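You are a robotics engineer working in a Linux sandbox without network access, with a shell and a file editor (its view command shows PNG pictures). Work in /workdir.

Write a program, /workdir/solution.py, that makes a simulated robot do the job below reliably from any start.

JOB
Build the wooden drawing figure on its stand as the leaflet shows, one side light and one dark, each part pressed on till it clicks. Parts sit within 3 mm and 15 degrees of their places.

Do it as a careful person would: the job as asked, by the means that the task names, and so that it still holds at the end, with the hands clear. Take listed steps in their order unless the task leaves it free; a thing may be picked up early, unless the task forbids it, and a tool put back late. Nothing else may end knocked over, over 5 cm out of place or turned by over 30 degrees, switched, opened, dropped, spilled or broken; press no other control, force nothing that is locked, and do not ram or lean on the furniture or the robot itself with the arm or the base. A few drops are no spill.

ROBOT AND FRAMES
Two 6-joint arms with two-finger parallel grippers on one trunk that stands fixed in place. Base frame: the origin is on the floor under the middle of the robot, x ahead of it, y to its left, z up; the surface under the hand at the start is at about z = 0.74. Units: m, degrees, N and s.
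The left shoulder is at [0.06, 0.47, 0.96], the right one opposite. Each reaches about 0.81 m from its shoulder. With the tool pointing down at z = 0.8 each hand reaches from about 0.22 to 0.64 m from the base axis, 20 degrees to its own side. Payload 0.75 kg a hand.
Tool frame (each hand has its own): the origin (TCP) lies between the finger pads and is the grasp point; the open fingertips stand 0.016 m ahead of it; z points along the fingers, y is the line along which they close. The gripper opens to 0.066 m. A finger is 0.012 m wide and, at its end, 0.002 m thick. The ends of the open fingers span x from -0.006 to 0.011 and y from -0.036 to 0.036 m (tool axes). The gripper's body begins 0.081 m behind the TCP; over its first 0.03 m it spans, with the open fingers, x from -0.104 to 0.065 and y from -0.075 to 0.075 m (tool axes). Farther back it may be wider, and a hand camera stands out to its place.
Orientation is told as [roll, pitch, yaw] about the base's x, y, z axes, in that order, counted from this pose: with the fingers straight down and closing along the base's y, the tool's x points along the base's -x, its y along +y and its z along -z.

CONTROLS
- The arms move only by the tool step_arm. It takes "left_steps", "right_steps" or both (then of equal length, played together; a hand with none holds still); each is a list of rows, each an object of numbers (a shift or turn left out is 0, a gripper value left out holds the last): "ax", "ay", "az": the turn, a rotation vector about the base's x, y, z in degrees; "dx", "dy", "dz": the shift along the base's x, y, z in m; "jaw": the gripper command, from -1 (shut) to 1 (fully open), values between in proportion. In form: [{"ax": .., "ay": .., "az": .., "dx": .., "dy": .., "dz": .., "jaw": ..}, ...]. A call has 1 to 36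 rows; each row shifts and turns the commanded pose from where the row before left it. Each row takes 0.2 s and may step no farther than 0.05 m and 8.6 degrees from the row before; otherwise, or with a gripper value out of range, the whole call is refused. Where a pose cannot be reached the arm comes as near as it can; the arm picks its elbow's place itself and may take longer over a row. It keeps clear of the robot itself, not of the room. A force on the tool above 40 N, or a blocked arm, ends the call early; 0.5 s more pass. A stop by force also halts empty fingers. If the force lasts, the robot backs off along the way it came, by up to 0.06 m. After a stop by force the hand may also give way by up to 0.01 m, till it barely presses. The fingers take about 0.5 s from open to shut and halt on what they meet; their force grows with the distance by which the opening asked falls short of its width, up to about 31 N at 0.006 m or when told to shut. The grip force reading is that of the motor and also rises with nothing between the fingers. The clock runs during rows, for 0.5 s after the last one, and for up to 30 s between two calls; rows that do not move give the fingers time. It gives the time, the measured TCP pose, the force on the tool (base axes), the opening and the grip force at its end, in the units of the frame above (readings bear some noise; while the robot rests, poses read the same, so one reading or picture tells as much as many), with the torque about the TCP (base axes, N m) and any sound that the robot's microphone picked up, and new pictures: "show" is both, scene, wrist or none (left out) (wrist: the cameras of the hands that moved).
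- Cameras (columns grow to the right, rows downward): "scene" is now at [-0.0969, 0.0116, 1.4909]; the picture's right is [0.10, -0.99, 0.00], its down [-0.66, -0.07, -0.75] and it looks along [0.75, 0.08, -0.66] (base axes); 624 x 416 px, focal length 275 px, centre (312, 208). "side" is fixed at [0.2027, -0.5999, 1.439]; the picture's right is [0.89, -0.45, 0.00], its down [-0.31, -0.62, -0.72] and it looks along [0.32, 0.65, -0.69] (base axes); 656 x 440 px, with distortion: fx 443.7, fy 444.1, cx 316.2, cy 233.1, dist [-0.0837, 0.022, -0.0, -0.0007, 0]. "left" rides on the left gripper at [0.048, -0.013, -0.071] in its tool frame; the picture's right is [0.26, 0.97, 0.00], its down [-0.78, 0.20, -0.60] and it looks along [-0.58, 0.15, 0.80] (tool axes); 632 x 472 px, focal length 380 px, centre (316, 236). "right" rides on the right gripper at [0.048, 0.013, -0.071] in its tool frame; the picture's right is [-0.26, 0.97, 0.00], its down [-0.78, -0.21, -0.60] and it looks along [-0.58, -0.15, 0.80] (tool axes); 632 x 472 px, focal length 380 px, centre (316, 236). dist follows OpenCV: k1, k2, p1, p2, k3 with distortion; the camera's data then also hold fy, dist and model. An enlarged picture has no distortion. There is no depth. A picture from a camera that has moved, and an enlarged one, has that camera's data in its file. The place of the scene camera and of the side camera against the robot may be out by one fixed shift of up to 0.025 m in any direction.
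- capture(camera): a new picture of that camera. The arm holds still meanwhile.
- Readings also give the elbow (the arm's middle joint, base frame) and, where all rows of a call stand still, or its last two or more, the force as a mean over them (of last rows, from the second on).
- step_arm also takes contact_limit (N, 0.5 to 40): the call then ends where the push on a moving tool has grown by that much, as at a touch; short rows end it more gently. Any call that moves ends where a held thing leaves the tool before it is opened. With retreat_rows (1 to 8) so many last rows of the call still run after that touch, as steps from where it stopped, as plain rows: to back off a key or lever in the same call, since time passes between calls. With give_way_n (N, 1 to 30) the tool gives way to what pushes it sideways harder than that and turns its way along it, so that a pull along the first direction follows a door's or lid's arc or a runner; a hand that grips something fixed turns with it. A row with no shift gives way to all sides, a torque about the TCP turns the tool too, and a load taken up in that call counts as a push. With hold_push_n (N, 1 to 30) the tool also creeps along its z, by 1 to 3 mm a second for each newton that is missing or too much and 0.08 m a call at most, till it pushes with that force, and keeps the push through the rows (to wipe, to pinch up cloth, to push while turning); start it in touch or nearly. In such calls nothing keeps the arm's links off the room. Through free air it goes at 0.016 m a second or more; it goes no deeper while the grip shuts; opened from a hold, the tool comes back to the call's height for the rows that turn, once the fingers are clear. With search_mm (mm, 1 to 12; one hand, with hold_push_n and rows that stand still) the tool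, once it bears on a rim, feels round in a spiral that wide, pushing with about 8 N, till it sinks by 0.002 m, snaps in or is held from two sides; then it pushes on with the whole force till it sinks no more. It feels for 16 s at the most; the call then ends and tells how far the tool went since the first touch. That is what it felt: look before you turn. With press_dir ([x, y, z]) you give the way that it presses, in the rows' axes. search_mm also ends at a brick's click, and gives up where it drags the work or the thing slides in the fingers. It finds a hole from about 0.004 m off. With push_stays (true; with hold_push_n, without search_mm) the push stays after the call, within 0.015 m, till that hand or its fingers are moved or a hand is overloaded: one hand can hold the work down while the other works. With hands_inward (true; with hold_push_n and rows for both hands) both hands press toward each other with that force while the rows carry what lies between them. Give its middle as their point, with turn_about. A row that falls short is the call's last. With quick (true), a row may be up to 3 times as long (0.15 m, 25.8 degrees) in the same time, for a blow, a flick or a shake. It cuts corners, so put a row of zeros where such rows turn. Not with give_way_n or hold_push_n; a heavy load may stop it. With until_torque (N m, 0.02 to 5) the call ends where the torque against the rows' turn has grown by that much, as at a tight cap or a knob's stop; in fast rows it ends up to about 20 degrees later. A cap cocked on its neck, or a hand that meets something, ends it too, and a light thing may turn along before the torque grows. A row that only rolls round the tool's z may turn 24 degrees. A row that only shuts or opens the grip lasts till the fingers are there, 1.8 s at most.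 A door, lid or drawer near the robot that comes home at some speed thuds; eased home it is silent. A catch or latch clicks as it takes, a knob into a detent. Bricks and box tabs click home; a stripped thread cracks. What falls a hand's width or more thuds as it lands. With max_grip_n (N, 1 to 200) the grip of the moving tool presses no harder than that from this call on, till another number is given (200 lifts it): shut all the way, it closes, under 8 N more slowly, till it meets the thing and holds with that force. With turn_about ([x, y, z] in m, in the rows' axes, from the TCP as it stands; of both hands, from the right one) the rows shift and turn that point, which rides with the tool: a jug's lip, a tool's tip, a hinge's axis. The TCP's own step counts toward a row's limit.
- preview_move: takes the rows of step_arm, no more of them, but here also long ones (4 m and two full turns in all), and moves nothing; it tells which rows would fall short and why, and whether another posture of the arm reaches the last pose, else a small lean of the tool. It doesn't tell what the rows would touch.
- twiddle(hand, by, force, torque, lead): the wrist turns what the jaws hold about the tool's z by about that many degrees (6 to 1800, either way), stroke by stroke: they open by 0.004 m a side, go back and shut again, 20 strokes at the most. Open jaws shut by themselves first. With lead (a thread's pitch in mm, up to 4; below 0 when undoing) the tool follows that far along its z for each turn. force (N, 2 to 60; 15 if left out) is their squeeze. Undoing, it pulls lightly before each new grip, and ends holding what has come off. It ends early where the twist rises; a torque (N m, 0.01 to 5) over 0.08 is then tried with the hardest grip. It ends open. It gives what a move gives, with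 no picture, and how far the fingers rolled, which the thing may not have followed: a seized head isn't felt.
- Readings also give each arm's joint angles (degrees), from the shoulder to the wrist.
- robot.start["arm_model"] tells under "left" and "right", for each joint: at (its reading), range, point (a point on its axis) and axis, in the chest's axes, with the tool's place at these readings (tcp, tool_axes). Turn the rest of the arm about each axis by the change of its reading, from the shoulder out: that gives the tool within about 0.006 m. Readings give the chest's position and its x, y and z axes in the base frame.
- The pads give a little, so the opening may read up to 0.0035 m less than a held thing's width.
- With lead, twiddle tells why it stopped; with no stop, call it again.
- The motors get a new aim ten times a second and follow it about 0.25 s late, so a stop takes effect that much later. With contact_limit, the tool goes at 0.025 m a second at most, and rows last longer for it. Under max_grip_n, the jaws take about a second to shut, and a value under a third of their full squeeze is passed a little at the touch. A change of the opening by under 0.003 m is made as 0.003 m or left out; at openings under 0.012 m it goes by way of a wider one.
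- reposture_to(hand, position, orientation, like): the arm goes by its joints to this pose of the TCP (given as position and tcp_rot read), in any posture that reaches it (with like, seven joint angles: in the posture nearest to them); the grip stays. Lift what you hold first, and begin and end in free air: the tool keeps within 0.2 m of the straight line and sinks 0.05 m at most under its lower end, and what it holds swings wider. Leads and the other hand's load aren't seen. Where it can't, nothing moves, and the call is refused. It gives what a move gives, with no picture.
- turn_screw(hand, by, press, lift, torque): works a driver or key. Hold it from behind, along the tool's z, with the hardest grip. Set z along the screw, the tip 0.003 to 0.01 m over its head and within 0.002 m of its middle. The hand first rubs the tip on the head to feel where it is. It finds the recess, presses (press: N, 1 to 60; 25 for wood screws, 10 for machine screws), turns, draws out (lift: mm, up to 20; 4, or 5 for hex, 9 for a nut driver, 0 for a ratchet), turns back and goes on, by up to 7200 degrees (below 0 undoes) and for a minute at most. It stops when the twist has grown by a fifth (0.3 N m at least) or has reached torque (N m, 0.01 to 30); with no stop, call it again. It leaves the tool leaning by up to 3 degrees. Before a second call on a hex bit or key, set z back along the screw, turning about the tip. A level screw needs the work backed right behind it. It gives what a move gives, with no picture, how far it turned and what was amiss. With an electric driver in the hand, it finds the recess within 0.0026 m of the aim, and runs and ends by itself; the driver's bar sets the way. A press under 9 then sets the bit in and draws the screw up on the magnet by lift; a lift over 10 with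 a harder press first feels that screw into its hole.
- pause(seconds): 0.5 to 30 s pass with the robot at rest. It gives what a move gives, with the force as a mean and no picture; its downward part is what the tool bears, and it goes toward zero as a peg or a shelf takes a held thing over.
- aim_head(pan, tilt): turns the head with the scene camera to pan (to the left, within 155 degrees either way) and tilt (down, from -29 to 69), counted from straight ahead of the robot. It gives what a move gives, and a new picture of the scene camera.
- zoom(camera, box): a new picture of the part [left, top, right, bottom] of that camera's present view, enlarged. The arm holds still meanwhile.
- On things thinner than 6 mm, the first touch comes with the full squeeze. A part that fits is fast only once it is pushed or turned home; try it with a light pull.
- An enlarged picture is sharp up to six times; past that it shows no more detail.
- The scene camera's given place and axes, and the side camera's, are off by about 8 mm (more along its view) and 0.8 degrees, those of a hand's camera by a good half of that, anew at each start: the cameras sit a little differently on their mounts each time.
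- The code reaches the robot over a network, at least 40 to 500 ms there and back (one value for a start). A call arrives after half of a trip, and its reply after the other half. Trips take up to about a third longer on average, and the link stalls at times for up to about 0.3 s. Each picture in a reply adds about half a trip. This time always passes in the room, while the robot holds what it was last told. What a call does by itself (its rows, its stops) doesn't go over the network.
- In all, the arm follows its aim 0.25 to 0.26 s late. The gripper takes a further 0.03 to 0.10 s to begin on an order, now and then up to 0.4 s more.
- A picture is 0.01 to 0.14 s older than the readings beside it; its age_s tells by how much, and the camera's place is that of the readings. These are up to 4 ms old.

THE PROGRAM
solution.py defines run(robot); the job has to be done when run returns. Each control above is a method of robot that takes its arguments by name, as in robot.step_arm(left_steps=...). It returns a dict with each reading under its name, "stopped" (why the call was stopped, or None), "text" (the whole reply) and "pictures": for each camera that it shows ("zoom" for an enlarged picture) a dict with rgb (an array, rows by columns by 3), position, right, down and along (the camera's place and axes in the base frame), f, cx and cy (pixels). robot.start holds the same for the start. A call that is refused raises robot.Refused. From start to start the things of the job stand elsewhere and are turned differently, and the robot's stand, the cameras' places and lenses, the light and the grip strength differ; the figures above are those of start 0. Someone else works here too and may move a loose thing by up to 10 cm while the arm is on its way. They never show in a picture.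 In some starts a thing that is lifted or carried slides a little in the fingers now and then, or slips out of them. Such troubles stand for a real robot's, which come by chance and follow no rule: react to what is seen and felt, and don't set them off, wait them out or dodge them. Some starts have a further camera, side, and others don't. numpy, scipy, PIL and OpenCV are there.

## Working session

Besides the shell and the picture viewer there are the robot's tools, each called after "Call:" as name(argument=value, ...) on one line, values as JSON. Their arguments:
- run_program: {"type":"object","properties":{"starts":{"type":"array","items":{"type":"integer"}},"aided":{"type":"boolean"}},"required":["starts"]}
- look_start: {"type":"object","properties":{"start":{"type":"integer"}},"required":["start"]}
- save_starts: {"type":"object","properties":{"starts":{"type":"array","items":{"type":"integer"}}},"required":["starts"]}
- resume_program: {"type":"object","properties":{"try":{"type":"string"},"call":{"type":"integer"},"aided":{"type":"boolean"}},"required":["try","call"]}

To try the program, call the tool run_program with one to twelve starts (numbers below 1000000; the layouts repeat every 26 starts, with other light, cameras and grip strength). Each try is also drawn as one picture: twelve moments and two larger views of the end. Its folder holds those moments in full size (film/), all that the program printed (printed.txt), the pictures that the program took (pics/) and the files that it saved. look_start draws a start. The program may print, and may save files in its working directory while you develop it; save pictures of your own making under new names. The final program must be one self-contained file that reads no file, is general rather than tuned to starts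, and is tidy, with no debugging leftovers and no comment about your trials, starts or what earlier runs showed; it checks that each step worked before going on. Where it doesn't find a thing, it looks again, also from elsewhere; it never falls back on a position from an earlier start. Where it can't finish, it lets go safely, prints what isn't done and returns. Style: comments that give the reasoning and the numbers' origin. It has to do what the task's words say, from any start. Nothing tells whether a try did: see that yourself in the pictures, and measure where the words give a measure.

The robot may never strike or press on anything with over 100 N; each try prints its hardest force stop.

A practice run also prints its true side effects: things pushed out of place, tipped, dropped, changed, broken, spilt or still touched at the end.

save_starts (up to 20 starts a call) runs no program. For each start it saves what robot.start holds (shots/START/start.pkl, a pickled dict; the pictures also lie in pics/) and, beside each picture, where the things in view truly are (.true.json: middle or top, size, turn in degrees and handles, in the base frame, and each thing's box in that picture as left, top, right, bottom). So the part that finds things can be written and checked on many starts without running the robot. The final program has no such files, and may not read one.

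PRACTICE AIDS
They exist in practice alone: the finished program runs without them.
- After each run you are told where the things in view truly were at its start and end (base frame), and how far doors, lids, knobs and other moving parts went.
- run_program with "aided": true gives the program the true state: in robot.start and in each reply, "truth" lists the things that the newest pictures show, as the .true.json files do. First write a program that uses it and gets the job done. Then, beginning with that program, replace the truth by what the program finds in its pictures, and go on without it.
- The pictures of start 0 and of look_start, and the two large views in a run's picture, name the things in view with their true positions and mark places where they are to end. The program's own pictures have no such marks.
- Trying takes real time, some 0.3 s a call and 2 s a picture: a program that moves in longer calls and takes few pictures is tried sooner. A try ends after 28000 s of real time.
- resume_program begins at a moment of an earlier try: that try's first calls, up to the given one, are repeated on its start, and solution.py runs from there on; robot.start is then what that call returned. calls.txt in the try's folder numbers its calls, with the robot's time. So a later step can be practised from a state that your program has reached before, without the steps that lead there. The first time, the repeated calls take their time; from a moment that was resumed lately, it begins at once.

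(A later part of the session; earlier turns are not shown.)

View /workdir/v/a.png

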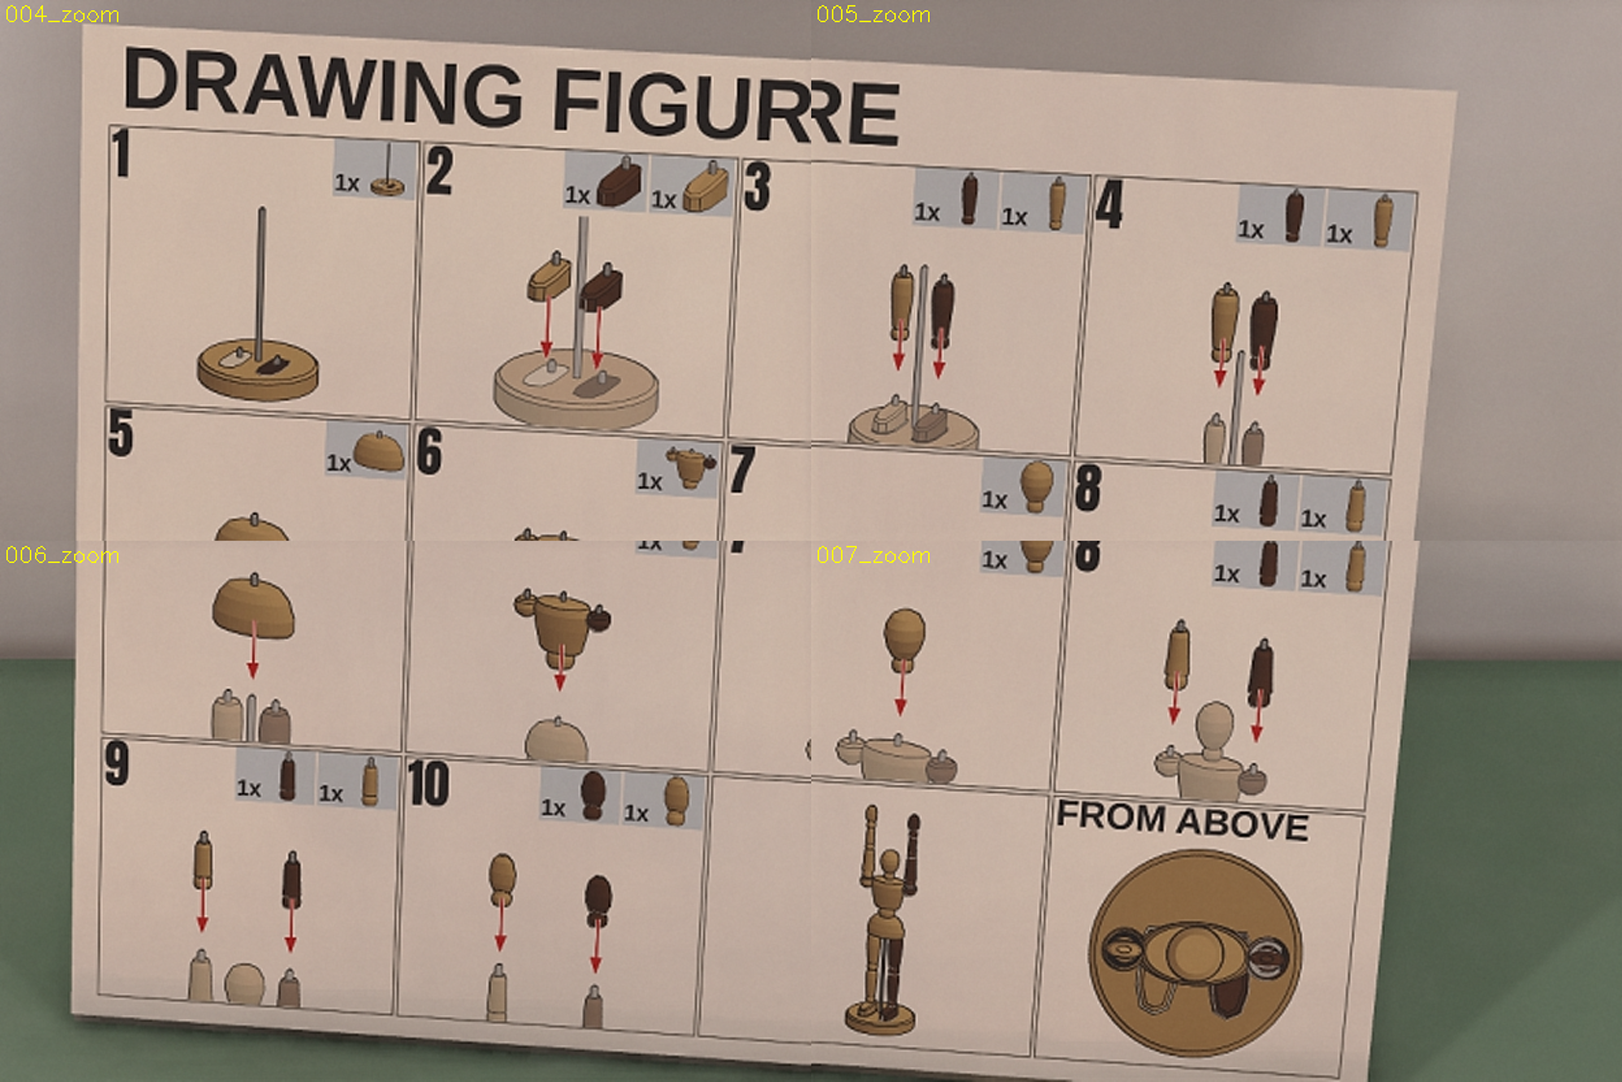

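View /workdir/v/b.png

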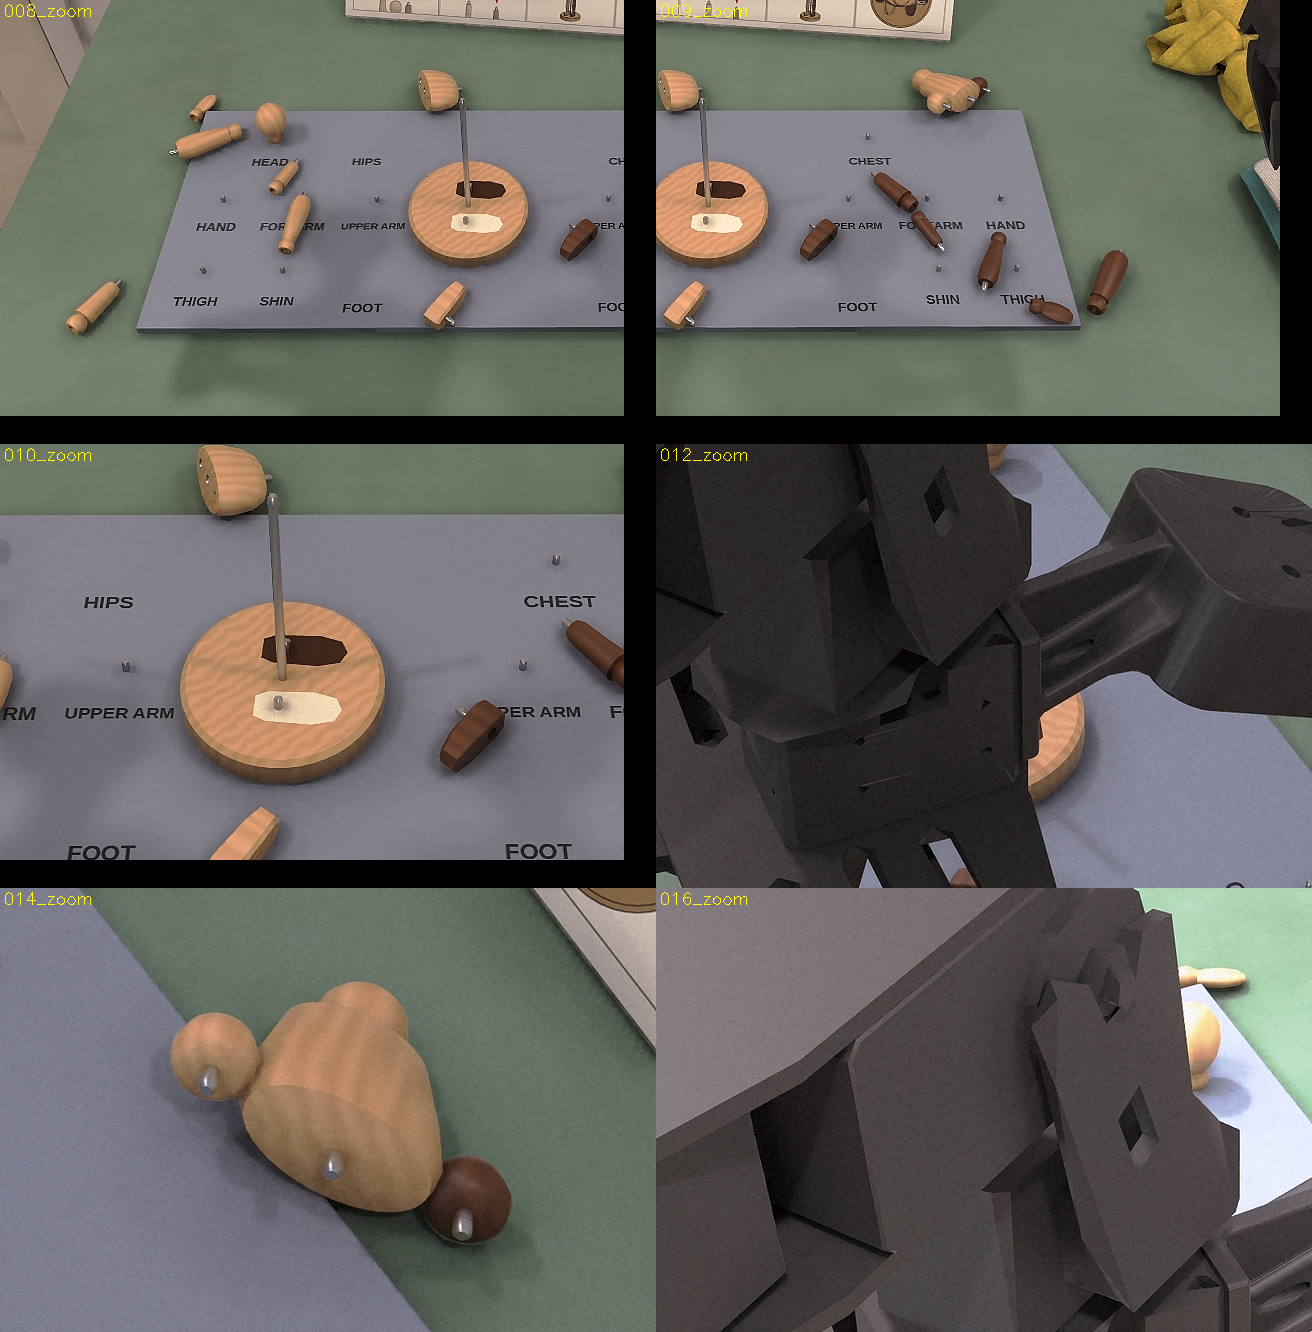

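```bash
cd /workdir; cat > st.py <<'EOF'
import json,glob,pickle,numpy as np
T={}
for s in range(20):
    th={}
    for f in glob.glob(f'shots/{s}/pics/*.true.json'):
        for t in json.load(open(f))['things']: th[t['name']]=t
    T[s]=th
if __name__=="__main__":
  names=list(json.load(open('shots/0/pics/000_scene.true.json'))['things'])
  for n in names:
    n=n['name']
    print(n, T[0][n]['size'])
    print('  ',' | '.join('%d:%.3f %.3f %.3f y%d t%d'%(s,*T[s][n]['centre'],T[s][n]['yaw'],T[s][n]['tilt']) for s in T if n in T[s]))
  print(set(k for s in T for k in T[s]))
  for s in range(20):
    d=pickle.load(open(f'shots/{s}/start.pkl','rb'))
    print(s,d['chest position'],[(c,p['rgb'].shape[:2],p['f'],np.round(p['position'],2).tolist() if c in('scene','side') else '') for c,p in d['pictures'].items()], d['arm_model']['left']['point'][1])
EOF
python3 st.py
```

```text
weighted figure stand [0.11, 0.11, 0.162]
   0:0.429 0.042 0.830 y-4 t0 | 1:0.462 0.020 0.830 y-90 t0 | 2:0.629 -0.102 0.828 y177 t10 | 3:0.458 0.042 0.830 y71 t0 | 4:0.462 0.070 0.830 y-90 t0 | 5:0.359 0.017 0.830 y177 t0 | 6:0.519 0.043 0.830 y73 t0 | 7:0.462 -0.080 0.830 y-90 t0 | 8:0.462 -0.030 0.830 y-90 t0 | 9:0.462 -0.030 0.830 y-90 t0 | 10:0.585 0.028 0.827 y15 t9 | 11:0.330 0.176 0.826 y160 t6 | 12:0.602 0.108 0.826 y-3 t8 | 13:0.596 0.168 0.826 y-29 t6 | 14:0.332 -0.039 0.826 y-41 t6 | 15:0.543 0.115 0.830 y162 t0 | 16:0.461 0.027 0.830 y-95 t0 | 17:0.468 0.033 0.830 y-89 t0 | 18:0.533 0.087 0.830 y-2 t0 | 19:0.486 0.071 0.830 y-159 t0
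light foot [0.018, 0.044, 0.024]
   0:0.331 0.053 0.758 y141 t90 | 1:0.602 -0.057 0.749 y177 t90 | 2:0.390 0.455 0.749 y-170 t90 | 3:0.335 0.020 0.749 y92 t90 | 4:0.348 0.091 0.758 y-30 t90 | 5:0.294 -0.111 0.749 y126 t90 | 6:0.503 -0.056 0.758 y23 t90 | 7:0.595 -0.125 0.749 y-37 t90 | 8:0.314 -0.187 0.757 y-179 t79 | 9:0.285 0.026 0.749 y89 t90 | 10:0.415 0.400 0.749 y-49 t90 | 11:0.630 0.046 0.753 y2 t85 | 12:0.343 0.150 0.758 y-75 t90 | 13:0.293 0.080 0.749 y-48 t90 | 14:0.553 -0.033 0.758 y-166 t90 | 15:0.282 0.140 0.749 y-111 t90 | 16:0.590 0.042 0.749 y13 t90 | 17:0.292 -0.009 0.749 y-55 t90 | 18:0.402 0.402 0.749 y103 t90 | 19:0.290 0.167 0.749 y48 t90
light shin [0.018, 0.018, 0.064]
   0:0.421 0.201 0.757 y92 t87 | 1:0.313 0.248 0.756 y-180 t114 | 2:0.446 0.364 0.757 y-5 t87 | 3:0.381 0.181 0.757 y-168 t87 | 4:0.276 0.313 0.749 y112 t87 | 5:0.399 0.166 0.757 y-158 t87 | 6:0.268 0.163 0.748 y-12 t87 | 7:0.440 0.140 0.757 y-41 t87 | 8:0.299 0.116 0.751 y-129 t100 | 9:0.411 0.124 0.757 y6 t87 | 10:0.275 0.245 0.749 y123 t87 | 11:0.381 0.303 0.757 y-138 t87 | 12:0.326 0.327 0.748 y141 t87 | 13:0.363 0.315 0.757 y178 t87 | 14:0.395 0.111 0.757 y-118 t87 | 15:0.279 0.289 0.748 y-23 t87 | 16:0.420 0.231 0.757 y115 t87 | 17:0.292 0.147 0.749 y78 t87 | 18:0.424 0.310 0.757 y-85 t87 | 19:0.344 0.251 0.757 y-19 t87
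light thigh [0.022, 0.022, 0.07]
   0:0.516 0.306 0.759 y-137 t86 | 1:0.614 0.214 0.750 y100 t86 | 2:0.507 0.345 0.759 y-89 t86 | 3:0.461 0.278 0.759 y104 t86 | 4:0.461 0.210 0.759 y131 t86 | 5:0.276 0.239 0.750 y-141 t86 | 6:0.555 0.238 0.759 y-45 t86 | 7:0.344 0.200 0.759 y99 t86 | 8:0.588 0.242 0.755 y43 t77 | 9:0.275 0.228 0.750 y-178 t86 | 10:0.537 0.332 0.759 y11 t86 | 11:0.516 0.337 0.759 y176 t86 | 12:0.454 0.450 0.750 y-127 t86 | 13:0.523 0.335 0.759 y48 t86 | 14:0.332 0.236 0.750 y78 t86 | 15:0.421 0.369 0.759 y-68 t86 | 16:0.382 0.318 0.759 y79 t86 | 17:0.615 0.230 0.750 y63 t86 | 18:0.600 0.248 0.750 y-70 t86 | 19:0.275 0.347 0.750 y167 t86
dark foot [0.018, 0.044, 0.024]
   0:0.402 -0.054 0.758 y-41 t90 | 1:0.365 -0.057 0.758 y86 t90 | 2:0.482 -0.113 0.758 y69 t90 | 3:0.434 -0.086 0.758 y76 t90 | 4:0.364 -0.023 0.758 y-10 t90 | 5:0.444 -0.184 0.758 y-163 t90 | 6:0.386 -0.269 0.758 y113 t90 | 7:0.340 -0.303 0.758 y46 t90 | 8:0.367 -0.140 0.761 y-90 t0 | 9:0.358 -0.121 0.758 y-168 t90 | 10:0.353 -0.069 0.758 y89 t90 | 11:0.394 0.011 0.758 y13 t90 | 12:0.468 0.033 0.758 y-82 t90 | 13:0.345 -0.058 0.758 y110 t90 | 14:0.412 -0.241 0.758 y-55 t90 | 15:0.471 0.012 0.758 y-53 t90 | 16:0.347 -0.043 0.758 y-140 t90 | 17:0.403 -0.085 0.758 y88 t90 | 18:0.332 -0.020 0.758 y53 t90 | 19:0.356 -0.109 0.758 y-125 t87
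dark shin [0.018, 0.018, 0.064]
   0:0.375 -0.212 0.757 y57 t87 | 1:0.404 -0.120 0.757 y61 t87 | 2:0.401 -0.077 0.757 y83 t87 | 3:0.409 -0.139 0.757 y133 t87 | 4:0.358 -0.073 0.757 y19 t87 | 5:0.347 -0.250 0.757 y-150 t87 | 6:0.392 -0.160 0.757 y-54 t87 | 7:0.457 -0.318 0.757 y-88 t87 | 8:0.473 -0.182 0.757 y-74 t87 | 9:0.417 -0.161 0.757 y-87 t87 | 10:0.412 -0.173 0.757 y-53 t87 | 11:0.461 -0.155 0.757 y168 t87 | 12:0.396 0.089 0.757 y-65 t87 | 13:0.440 0.000 0.757 y-58 t87 | 14:0.461 -0.161 0.757 y-102 t87 | 15:0.405 -0.046 0.757 y-63 t87 | 16:0.357 -0.161 0.757 y99 t87 | 17:0.413 -0.187 0.757 y98 t87 | 18:0.391 -0.119 0.757 y-6 t87 | 19:0.465 -0.045 0.757 y123 t87
dark thigh [0.022, 0.022, 0.07]
   0:0.362 -0.314 0.750 y-137 t86 | 1:0.477 -0.130 0.759 y100 t86 | 2:0.545 0.057 0.759 y-28 t86 | 3:0.319 -0.056 0.750 y-34 t86 | 4:0.324 -0.189 0.759 y162 t86 | 5:0.490 -0.236 0.759 y105 t86 | 6:0.338 -0.324 0.759 y-49 t86 | 7:0.624 -0.265 0.750 y-148 t86 | 8:0.539 -0.120 0.759 y-72 t86 | 9:0.501 -0.190 0.759 y-164 t86 | 10:0.445 -0.287 0.750 y-87 t86 | 11:0.473 -0.229 0.759 y-73 t86 | 12:0.414 0.204 0.759 y53 t86 | 13:0.350 -0.265 0.750 y166 t86 | 14:0.601 -0.249 0.759 y-147 t86 | 15:0.555 -0.222 0.750 y135 t86 | 16:0.347 -0.244 0.759 y50 t86 | 17:0.348 -0.250 0.759 y-71 t86 | 18:0.494 -0.254 0.754 y-162 t98 | 19:0.384 -0.267 0.750 y-39 t86
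hips [0.062, 0.033, 0.041]
   0:0.590 0.074 0.756 y18 t103 | 1:0.416 0.152 0.764 y145 t100 | 2:0.644 0.125 0.755 y175 t100 | 3:0.628 0.124 0.760 y25 t111 | 4:0.562 0.096 0.764 y89 t100 | 5:0.606 -0.040 0.755 y-171 t100 | 6:0.340 -0.026 0.764 y116 t100 | 7:0.555 -0.022 0.764 y-96 t100 | 8:0.581 -0.009 0.756 y-107 t92 | 9:0.473 0.300 0.755 y169 t100 | 10:0.584 0.144 0.757 y165 t102 | 11:0.636 0.132 0.756 y33 t117 | 12:0.485 0.141 0.764 y-176 t100 | 13:0.365 0.081 0.764 y86 t100 | 14:0.608 -0.179 0.764 y-66 t100 | 15:0.614 0.220 0.755 y23 t100 | 16:0.311 0.098 0.759 y-165 t110 | 17:0.594 0.017 0.755 y-123 t100 | 18:0.359 0.101 0.764 y75 t100 | 19:0.301 0.055 0.756 y-37 t118
chest [0.097, 0.033, 0.072]
   0:0.585 -0.201 0.760 y-49 t76 | 1:0.311 -0.029 0.762 y-87 t107 | 2:0.404 0.115 0.764 y106 t86 | 3:0.592 -0.199 0.764 y-13 t86 | 4:0.442 -0.283 0.755 y171 t86 | 5:0.580 -0.161 0.759 y62 t100 | 6:0.594 -0.114 0.757 y39 t92 | 7:0.326 -0.438 0.755 y173 t86 | 8:0.307 0.021 0.760 y-159 t96 | 9:0.459 -0.365 0.755 y-32 t86 | 10:0.562 -0.097 0.763 y90 t87 | 11:0.612 -0.041 0.764 y76 t87 | 12:0.502 -0.065 0.764 y-166 t86 | 13:0.560 -0.211 0.763 y-107 t83 | 14:0.331 -0.192 0.755 y-91 t86 | 15:0.426 -0.220 0.755 y134 t86 | 16:0.547 -0.128 0.763 y-97 t83 | 17:0.630 -0.138 0.755 y-78 t86 | 18:0.556 0.185 0.764 y162 t86 | 19:0.530 -0.210 0.764 y78 t86
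head [0.03, 0.03, 0.046]
   0:0.527 0.240 0.772 y-90 t0 | 1:0.527 0.240 0.772 y-90 t0 | 2:0.577 0.340 0.772 y-90 t0 | 3:0.577 0.240 0.772 y-90 t0 | 4:0.527 0.290 0.772 y-90 t0 | 5:0.527 0.190 0.772 y-90 t0 | 6:0.527 0.190 0.772 y-90 t0 | 7:0.527 0.140 0.772 y-90 t0 | 8:0.527 0.190 0.772 y-90 t0 | 9:0.527 0.190 0.772 y-90 t0 | 10:0.527 0.290 0.772 y-90 t0 | 11:0.577 0.289 0.772 y-89 t0 | 12:0.556 0.333 0.772 y-96 t0 | 13:0.527 0.290 0.772 y-90 t0 | 14:0.577 0.190 0.772 y-90 t0 | 15:0.533 0.332 0.772 y-90 t0 | 16:0.545 0.241 0.772 y-95 t0 | 17:0.529 0.254 0.772 y-89 t0 | 18:0.527 0.290 0.772 y-90 t0 | 19:0.527 0.290 0.772 y-90 t0
light upper arm [0.019, 0.019, 0.056]
   0:0.341 0.360 0.748 y51 t93 | 1:0.569 0.080 0.757 y-1 t68 | 2:0.667 0.220 0.748 y22 t93 | 3:0.651 -0.043 0.748 y122 t93 | 4:0.587 0.017 0.748 y-50 t93 | 5:0.544 0.056 0.757 y115 t93 | 6:0.297 -0.107 0.748 y152 t93 | 7:0.274 -0.191 0.748 y173 t93 | 8:0.443 0.294 0.748 y34 t93 | 9:0.555 -0.025 0.757 y-25 t93 | 10:0.352 0.197 0.757 y-16 t93 | 11:0.466 0.171 0.757 y-117 t93 | 12:0.480 0.459 0.748 y46 t93 | 13:0.454 0.416 0.748 y-22 t93 | 14:0.517 0.082 0.757 y-174 t93 | 15:0.397 0.175 0.757 y49 t93 | 16:0.423 0.352 0.748 y117 t93 | 17:0.596 -0.046 0.751 y70 t105 | 18:0.623 -0.038 0.748 y-160 t93 | 19:0.584 0.077 0.748 y-179 t93
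light forearm [0.014, 0.014, 0.044]
   0:0.477 0.220 0.755 y61 t92 | 1:0.391 0.291 0.755 y-10 t92 | 2:0.665 0.354 0.746 y176 t92 | 3:0.640 0.194 0.746 y-74 t92 | 4:0.412 0.322 0.755 y-14 t93 | 5:0.402 0.268 0.755 y99 t92 | 6:0.507 0.266 0.755 y-160 t92 | 7:0.520 0.190 0.755 y-11 t93 | 8:0.530 0.149 0.755 y-23 t92 | 9:0.478 0.175 0.755 y28 t92 | 10:0.617 0.236 0.746 y152 t92 | 11:0.477 0.386 0.746 y84 t92 | 12:0.482 0.247 0.755 y-91 t92 | 13:0.434 0.210 0.755 y12 t92 | 14:0.644 0.199 0.746 y2 t92 | 15:0.580 0.386 0.752 y-29 t71 | 16:0.574 0.305 0.755 y36 t92 | 17:0.274 0.288 0.746 y119 t92 | 18:0.593 0.360 0.746 y14 t92 | 19:0.454 0.366 0.755 y1 t92
light hand [0.019, 0.014, 0.036]
   0:0.575 0.325 0.746 y73 t94 | 1:0.459 0.243 0.755 y8 t98 | 2:0.620 0.389 0.753 y-95 t65 | 3:0.408 0.294 0.755 y162 t98 | 4:0.349 0.346 0.755 y24 t98 | 5:0.614 0.179 0.746 y-70 t98 | 6:0.624 0.099 0.746 y-151 t98 | 7:0.606 0.147 0.746 y-54 t98 | 8:0.290 0.238 0.746 y-171 t98 | 9:0.559 0.232 0.755 y118 t98 | 10:0.574 0.210 0.748 y-164 t86 | 11:0.653 0.234 0.746 y129 t98 | 12:0.537 0.422 0.747 y82 t89 | 13:0.606 0.295 0.746 y133 t98 | 14:0.383 0.223 0.755 y-144 t98 | 15:0.289 0.387 0.746 y46 t98 | 16:0.532 0.312 0.755 y-100 t98 | 17:0.483 0.306 0.755 y-35 t98 | 18:0.599 0.299 0.746 y-11 t98 | 19:0.312 0.344 0.751 y-111 t119
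dark upper arm [0.019, 0.019, 0.056]
   0:0.457 -0.132 0.757 y116 t93 | 1:0.406 -0.073 0.757 y96 t93 | 2:0.498 0.093 0.757 y-70 t93 | 3:0.481 -0.204 0.757 y147 t93 | 4:0.428 -0.046 0.757 y-46 t93 | 5:0.422 -0.119 0.757 y180 t93 | 6:0.447 -0.182 0.757 y-42 t93 | 7:0.464 -0.209 0.757 y180 t93 | 8:0.344 -0.105 0.757 y-82 t93 | 9:0.366 -0.049 0.757 y86 t93 | 10:0.352 0.026 0.757 y-28 t93 | 11:0.389 -0.142 0.757 y176 t93 | 12:0.359 0.098 0.757 y-23 t93 | 13:0.449 -0.144 0.757 y42 t93 | 14:0.468 -0.229 0.757 y117 t93 | 15:0.380 0.065 0.757 y-52 t93 | 16:0.439 -0.081 0.777 y-95 t0 | 17:0.369 -0.172 0.757 y104 t93 | 18:0.440 -0.061 0.757 y-21 t93 | 19:0.426 -0.121 0.757 y-164 t93
dark forearm [0.014, 0.014, 0.044]
   0:0.408 -0.161 0.755 y128 t93 | 1:0.468 -0.092 0.755 y-66 t92 | 2:0.467 -0.027 0.755 y53 t92 | 3:0.462 -0.162 0.755 y131 t92 | 4:0.467 -0.099 0.755 y-2 t92 | 5:0.381 -0.071 0.755 y-142 t92 | 6:0.340 -0.101 0.755 y-22 t92 | 7:0.396 -0.306 0.755 y60 t93 | 8:0.404 -0.186 0.755 y29 t92 | 9:0.386 -0.232 0.755 y3 t92 | 10:0.342 -0.017 0.755 y50 t92 | 11:0.481 -0.078 0.755 y-139 t92 | 12:0.342 0.049 0.755 y-87 t92 | 13:0.426 -0.085 0.755 y6 t92 | 14:0.455 -0.108 0.755 y153 t92 | 15:0.462 -0.049 0.755 y-57 t92 | 16:0.401 -0.073 0.755 y0 t92 | 17:0.379 -0.008 0.755 y68 t93 | 18:0.342 -0.112 0.755 y6 t92 | 19:0.382 0.024 0.755 y74 t92
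dark hand [0.019, 0.014, 0.036]
   0:0.328 -0.255 0.755 y-14 t98 | 1:0.540 -0.182 0.755 y100 t98 | 2:0.440 -0.237 0.746 y123 t98 | 3:0.552 -0.265 0.755 y-147 t98 | 4:0.610 0.095 0.746 y132 t98 | 5:0.518 -0.121 0.755 y-72 t98 | 6:0.288 -0.255 0.746 y122 t98 | 7:0.491 -0.348 0.755 y151 t98 | 8:0.576 -0.197 0.751 y-104 t73 | 9:0.302 -0.053 0.746 y36 t98 | 10:0.485 -0.103 0.755 y72 t98 | 11:0.538 -0.196 0.755 y148 t98 | 12:0.307 -0.160 0.754 y168 t89 | 13:0.426 -0.277 0.746 y177 t98 | 14:0.455 -0.352 0.746 y-47 t98 | 15:0.583 0.018 0.747 y-174 t91 | 16:0.486 -0.231 0.755 y140 t98 | 17:0.367 0.103 0.755 y-167 t98 | 18:0.560 -0.009 0.754 y-79 t89 | 19:0.302 -0.173 0.748 y-53 t109
{'light thigh', 'dark shin', 'light foot', 'light upper arm', 'light shin', 'weighted figure stand', 'hips', 'dark upper arm', 'dark thigh', 'dark foot', 'chest', 'light hand', 'dark hand', 'dark forearm', 'head', 'light forearm'}
0 [0.0, 0.0001, 0.9599] [('scene', (416, 624), 275.1, [-0.1, 0.01, 1.49]), ('right', (472, 632), 379.6, ''), ('left', (472, 632), 379.6, ''), ('side', (440, 656), 443.7, [0.2, -0.6, 1.44])] [0.06, 0.47, 0.0]
1 [0.0, -0.0003, 0.9601] [('scene', (416, 624), 256.7, [-0.12, 0.02, 1.46]), ('right', (472, 632), 379.6, ''), ('left', (472, 632), 379.6, ''), ('side', (440, 656), 493.4, [0.8, 0.44, 1.45])] [0.06, 0.47, 0.0]
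2 [0.0, 0.0001, 0.96] [('scene', (416, 624), 278.1, [-0.1, 0.0, 1.49]), ('right', (472, 632), 379.6, ''), ('left', (472, 632), 379.6, ''), ('side', (440, 656), 436.4, [0.24, -0.35, 1.58])] [0.06, 0.47, 0.0]
3 [0.0001, -0.0001, 0.96] [('scene', (416, 624), 240.9, [-0.12, -0.01, 1.46]), ('right', (472, 632), 379.6, ''), ('left', (472, 632), 379.6, ''), ('side', (440, 656), 563.4, [0.16, -0.61, 1.4])] [0.06, 0.47, 0.0]
4 [-0.0001, 0.0, 0.96] [('scene', (416, 624), 309.0, [-0.1, 0.01, 1.49]), ('right', (472, 632), 379.6, ''), ('left', (472, 632), 379.6, ''), ('side', (440, 656), 450.7, [0.03, 0.39, 1.62])] [0.06, 0.47, 0.0]
5 [-0.0001, -0.0, 0.96] [('scene', (416, 624), 285.1, [-0.1, -0.0, 1.48]), ('right', (472, 632), 379.6, ''), ('left', (472, 632), 379.6, ''), ('side', (440, 656), 565.4, [0.16, -0.72, 1.37])] [0.06, 0.47, 0.0]
6 [0.0, -0.0, 0.9601] [('scene', (416, 624), 265.5, [-0.1, -0.01, 1.48]), ('right', (472, 632), 379.6, ''), ('left', (472, 632), 379.6, ''), ('side', (440, 656), 475.3, [0.69, -0.53, 1.51])] [0.06, 0.47, 0.0]
7 [0.0, 0.0001, 0.96] [('scene', (416, 624), 242.3, [-0.13, -0.04, 1.46]), ('right', (472, 632), 379.6, ''), ('left', (472, 632), 379.6, ''), ('side', (440, 656), 475.7, [0.23, -0.83, 1.4])] [0.06, 0.47, 0.0]
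8 [0.0, -0.0001, 0.9599] [('scene', (416, 624), 250.4, [-0.11, 0.01, 1.48]), ('right', (472, 632), 379.6, ''), ('left', (472, 632), 379.6, ''), ('side', (440, 656), 545.6, [0.26, -0.58, 1.44])] [0.06, 0.47, 0.0]
9 [-0.0001, -0.0001, 0.96] [('scene', (416, 624), 233.0, [-0.12, 0.01, 1.46]), ('right', (472, 632), 379.6, ''), ('left', (472, 632), 379.6, ''), ('side', (440, 656), 528.7, [0.08, -0.73, 1.36])] [0.06, 0.47, 0.0]
10 [0.0, -0.0, 0.96] [('scene', (416, 624), 256.5, [-0.1, 0.0, 1.49]), ('right', (472, 632), 379.6, ''), ('left', (472, 632), 379.6, ''), ('side', (440, 656), 484.9, [0.21, -0.58, 1.39])] [0.06, 0.47, 0.0]
11 [-0.0001, 0.0001, 0.9599] [('scene', (416, 624), 296.7, [-0.12, 0.02, 1.46]), ('right', (472, 632), 379.6, ''), ('left', (472, 632), 379.6, ''), ('side', (440, 656), 511.0, [0.19, -0.58, 1.38])] [0.06, 0.47, 0.0]
12 [-0.0001, 0.0, 0.96] [('scene', (416, 624), 268.9, [-0.12, 0.02, 1.47]), ('right', (472, 632), 379.6, ''), ('left', (472, 632), 379.6, ''), ('side', (440, 656), 530.3, [0.67, 0.75, 1.42])] [0.06, 0.47, 0.0]
13 [-0.0001, 0.0002, 0.9601] [('scene', (416, 624), 250.8, [-0.12, -0.0, 1.46]), ('right', (472, 632), 379.6, ''), ('left', (472, 632), 379.6, ''), ('side', (440, 656), 570.7, [-0.05, -0.74, 2.18])] [0.06, 0.47, 0.0]
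14 [0.0001, 0.0001, 0.96] [('scene', (416, 624), 232.6, [-0.12, -0.02, 1.46]), ('right', (472, 632), 379.6, ''), ('left', (472, 632), 379.6, ''), ('side', (440, 656), 529.0, [0.24, -0.78, 1.38])] [0.06, 0.47, 0.0]
15 [0.0001, -0.0, 0.9601] [('scene', (416, 624), 246.0, [-0.11, 0.04, 1.48]), ('right', (472, 632), 379.6, ''), ('left', (472, 632), 379.6, ''), ('side', (440, 656), 417.3, [0.7, -0.38, 1.64])] [0.06, 0.47, 0.0]
16 [0.0002, -0.0002, 0.9599] [('scene', (416, 624), 237.5, [-0.12, 0.02, 1.47]), ('right', (472, 632), 379.6, ''), ('left', (472, 632), 379.6, ''), ('side', (440, 656), 570.7, [0.15, -0.86, 1.59])] [0.06, 0.47, 0.0]
17 [0.0001, 0.0, 0.96] [('scene', (416, 624), 309.6, [-0.12, -0.0, 1.46]), ('right', (472, 632), 379.6, ''), ('left', (472, 632), 379.6, ''), ('side', (440, 656), 536.1, [0.73, 0.45, 1.55])] [0.06, 0.47, 0.0]
18 [-0.0001, -0.0001, 0.96] [('scene', (416, 624), 318.8, [-0.11, 0.03, 1.48]), ('right', (472, 632), 379.6, ''), ('left', (472, 632), 379.6, ''), ('side', (440, 656), 464.6, [0.79, 0.5, 1.56])] [0.06, 0.47, 0.0]
19 [0.0, 0.0, 0.9599] [('scene', (416, 624), 242.4, [-0.1, -0.01, 1.48]), ('right', (472, 632), 379.6, ''), ('left', (472, 632), 379.6, ''), ('side', (440, 656), 426.9, [0.8, -0.41, 1.49])] [0.06, 0.47, 0.0]
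```

```bash
cd /workdir; cat > solution.py <<'EOF'
import numpy as np, pickle
def run(robot):
    s=robot.start
    L=np.array([0.2,0.5,1.1])-s["left_position"]; R=np.array([0.2,-0.5,1.1])-s["right_position"]
    n=14
    r=robot.step_arm(left_steps=[dict(zip(("dx","dy","dz"),L/n))]*n,right_steps=[dict(zip(("dx","dy","dz"),R/n))]*n)
    r=robot.aim_head(pan=0,tilt=52)
    p=r["pictures"]["scene"]
    def proj(X):
        d=np.array(X)-p["position"]; z=d@p["along"]
        return p["cx"]+p["f"]*(d@p["right"])/z, p["cy"]+p["f"]*(d@p["down"])/z
    out=[]
    for y in (0.22,-0.22):
        u,v=proj([0.45,y,0.75]); w=p["f"]*0.31
        r=robot.zoom(camera="scene",box=[u-w,v-w/1.5,u+w,v+w/1.5])
EOF
```

```text
(no output)
```

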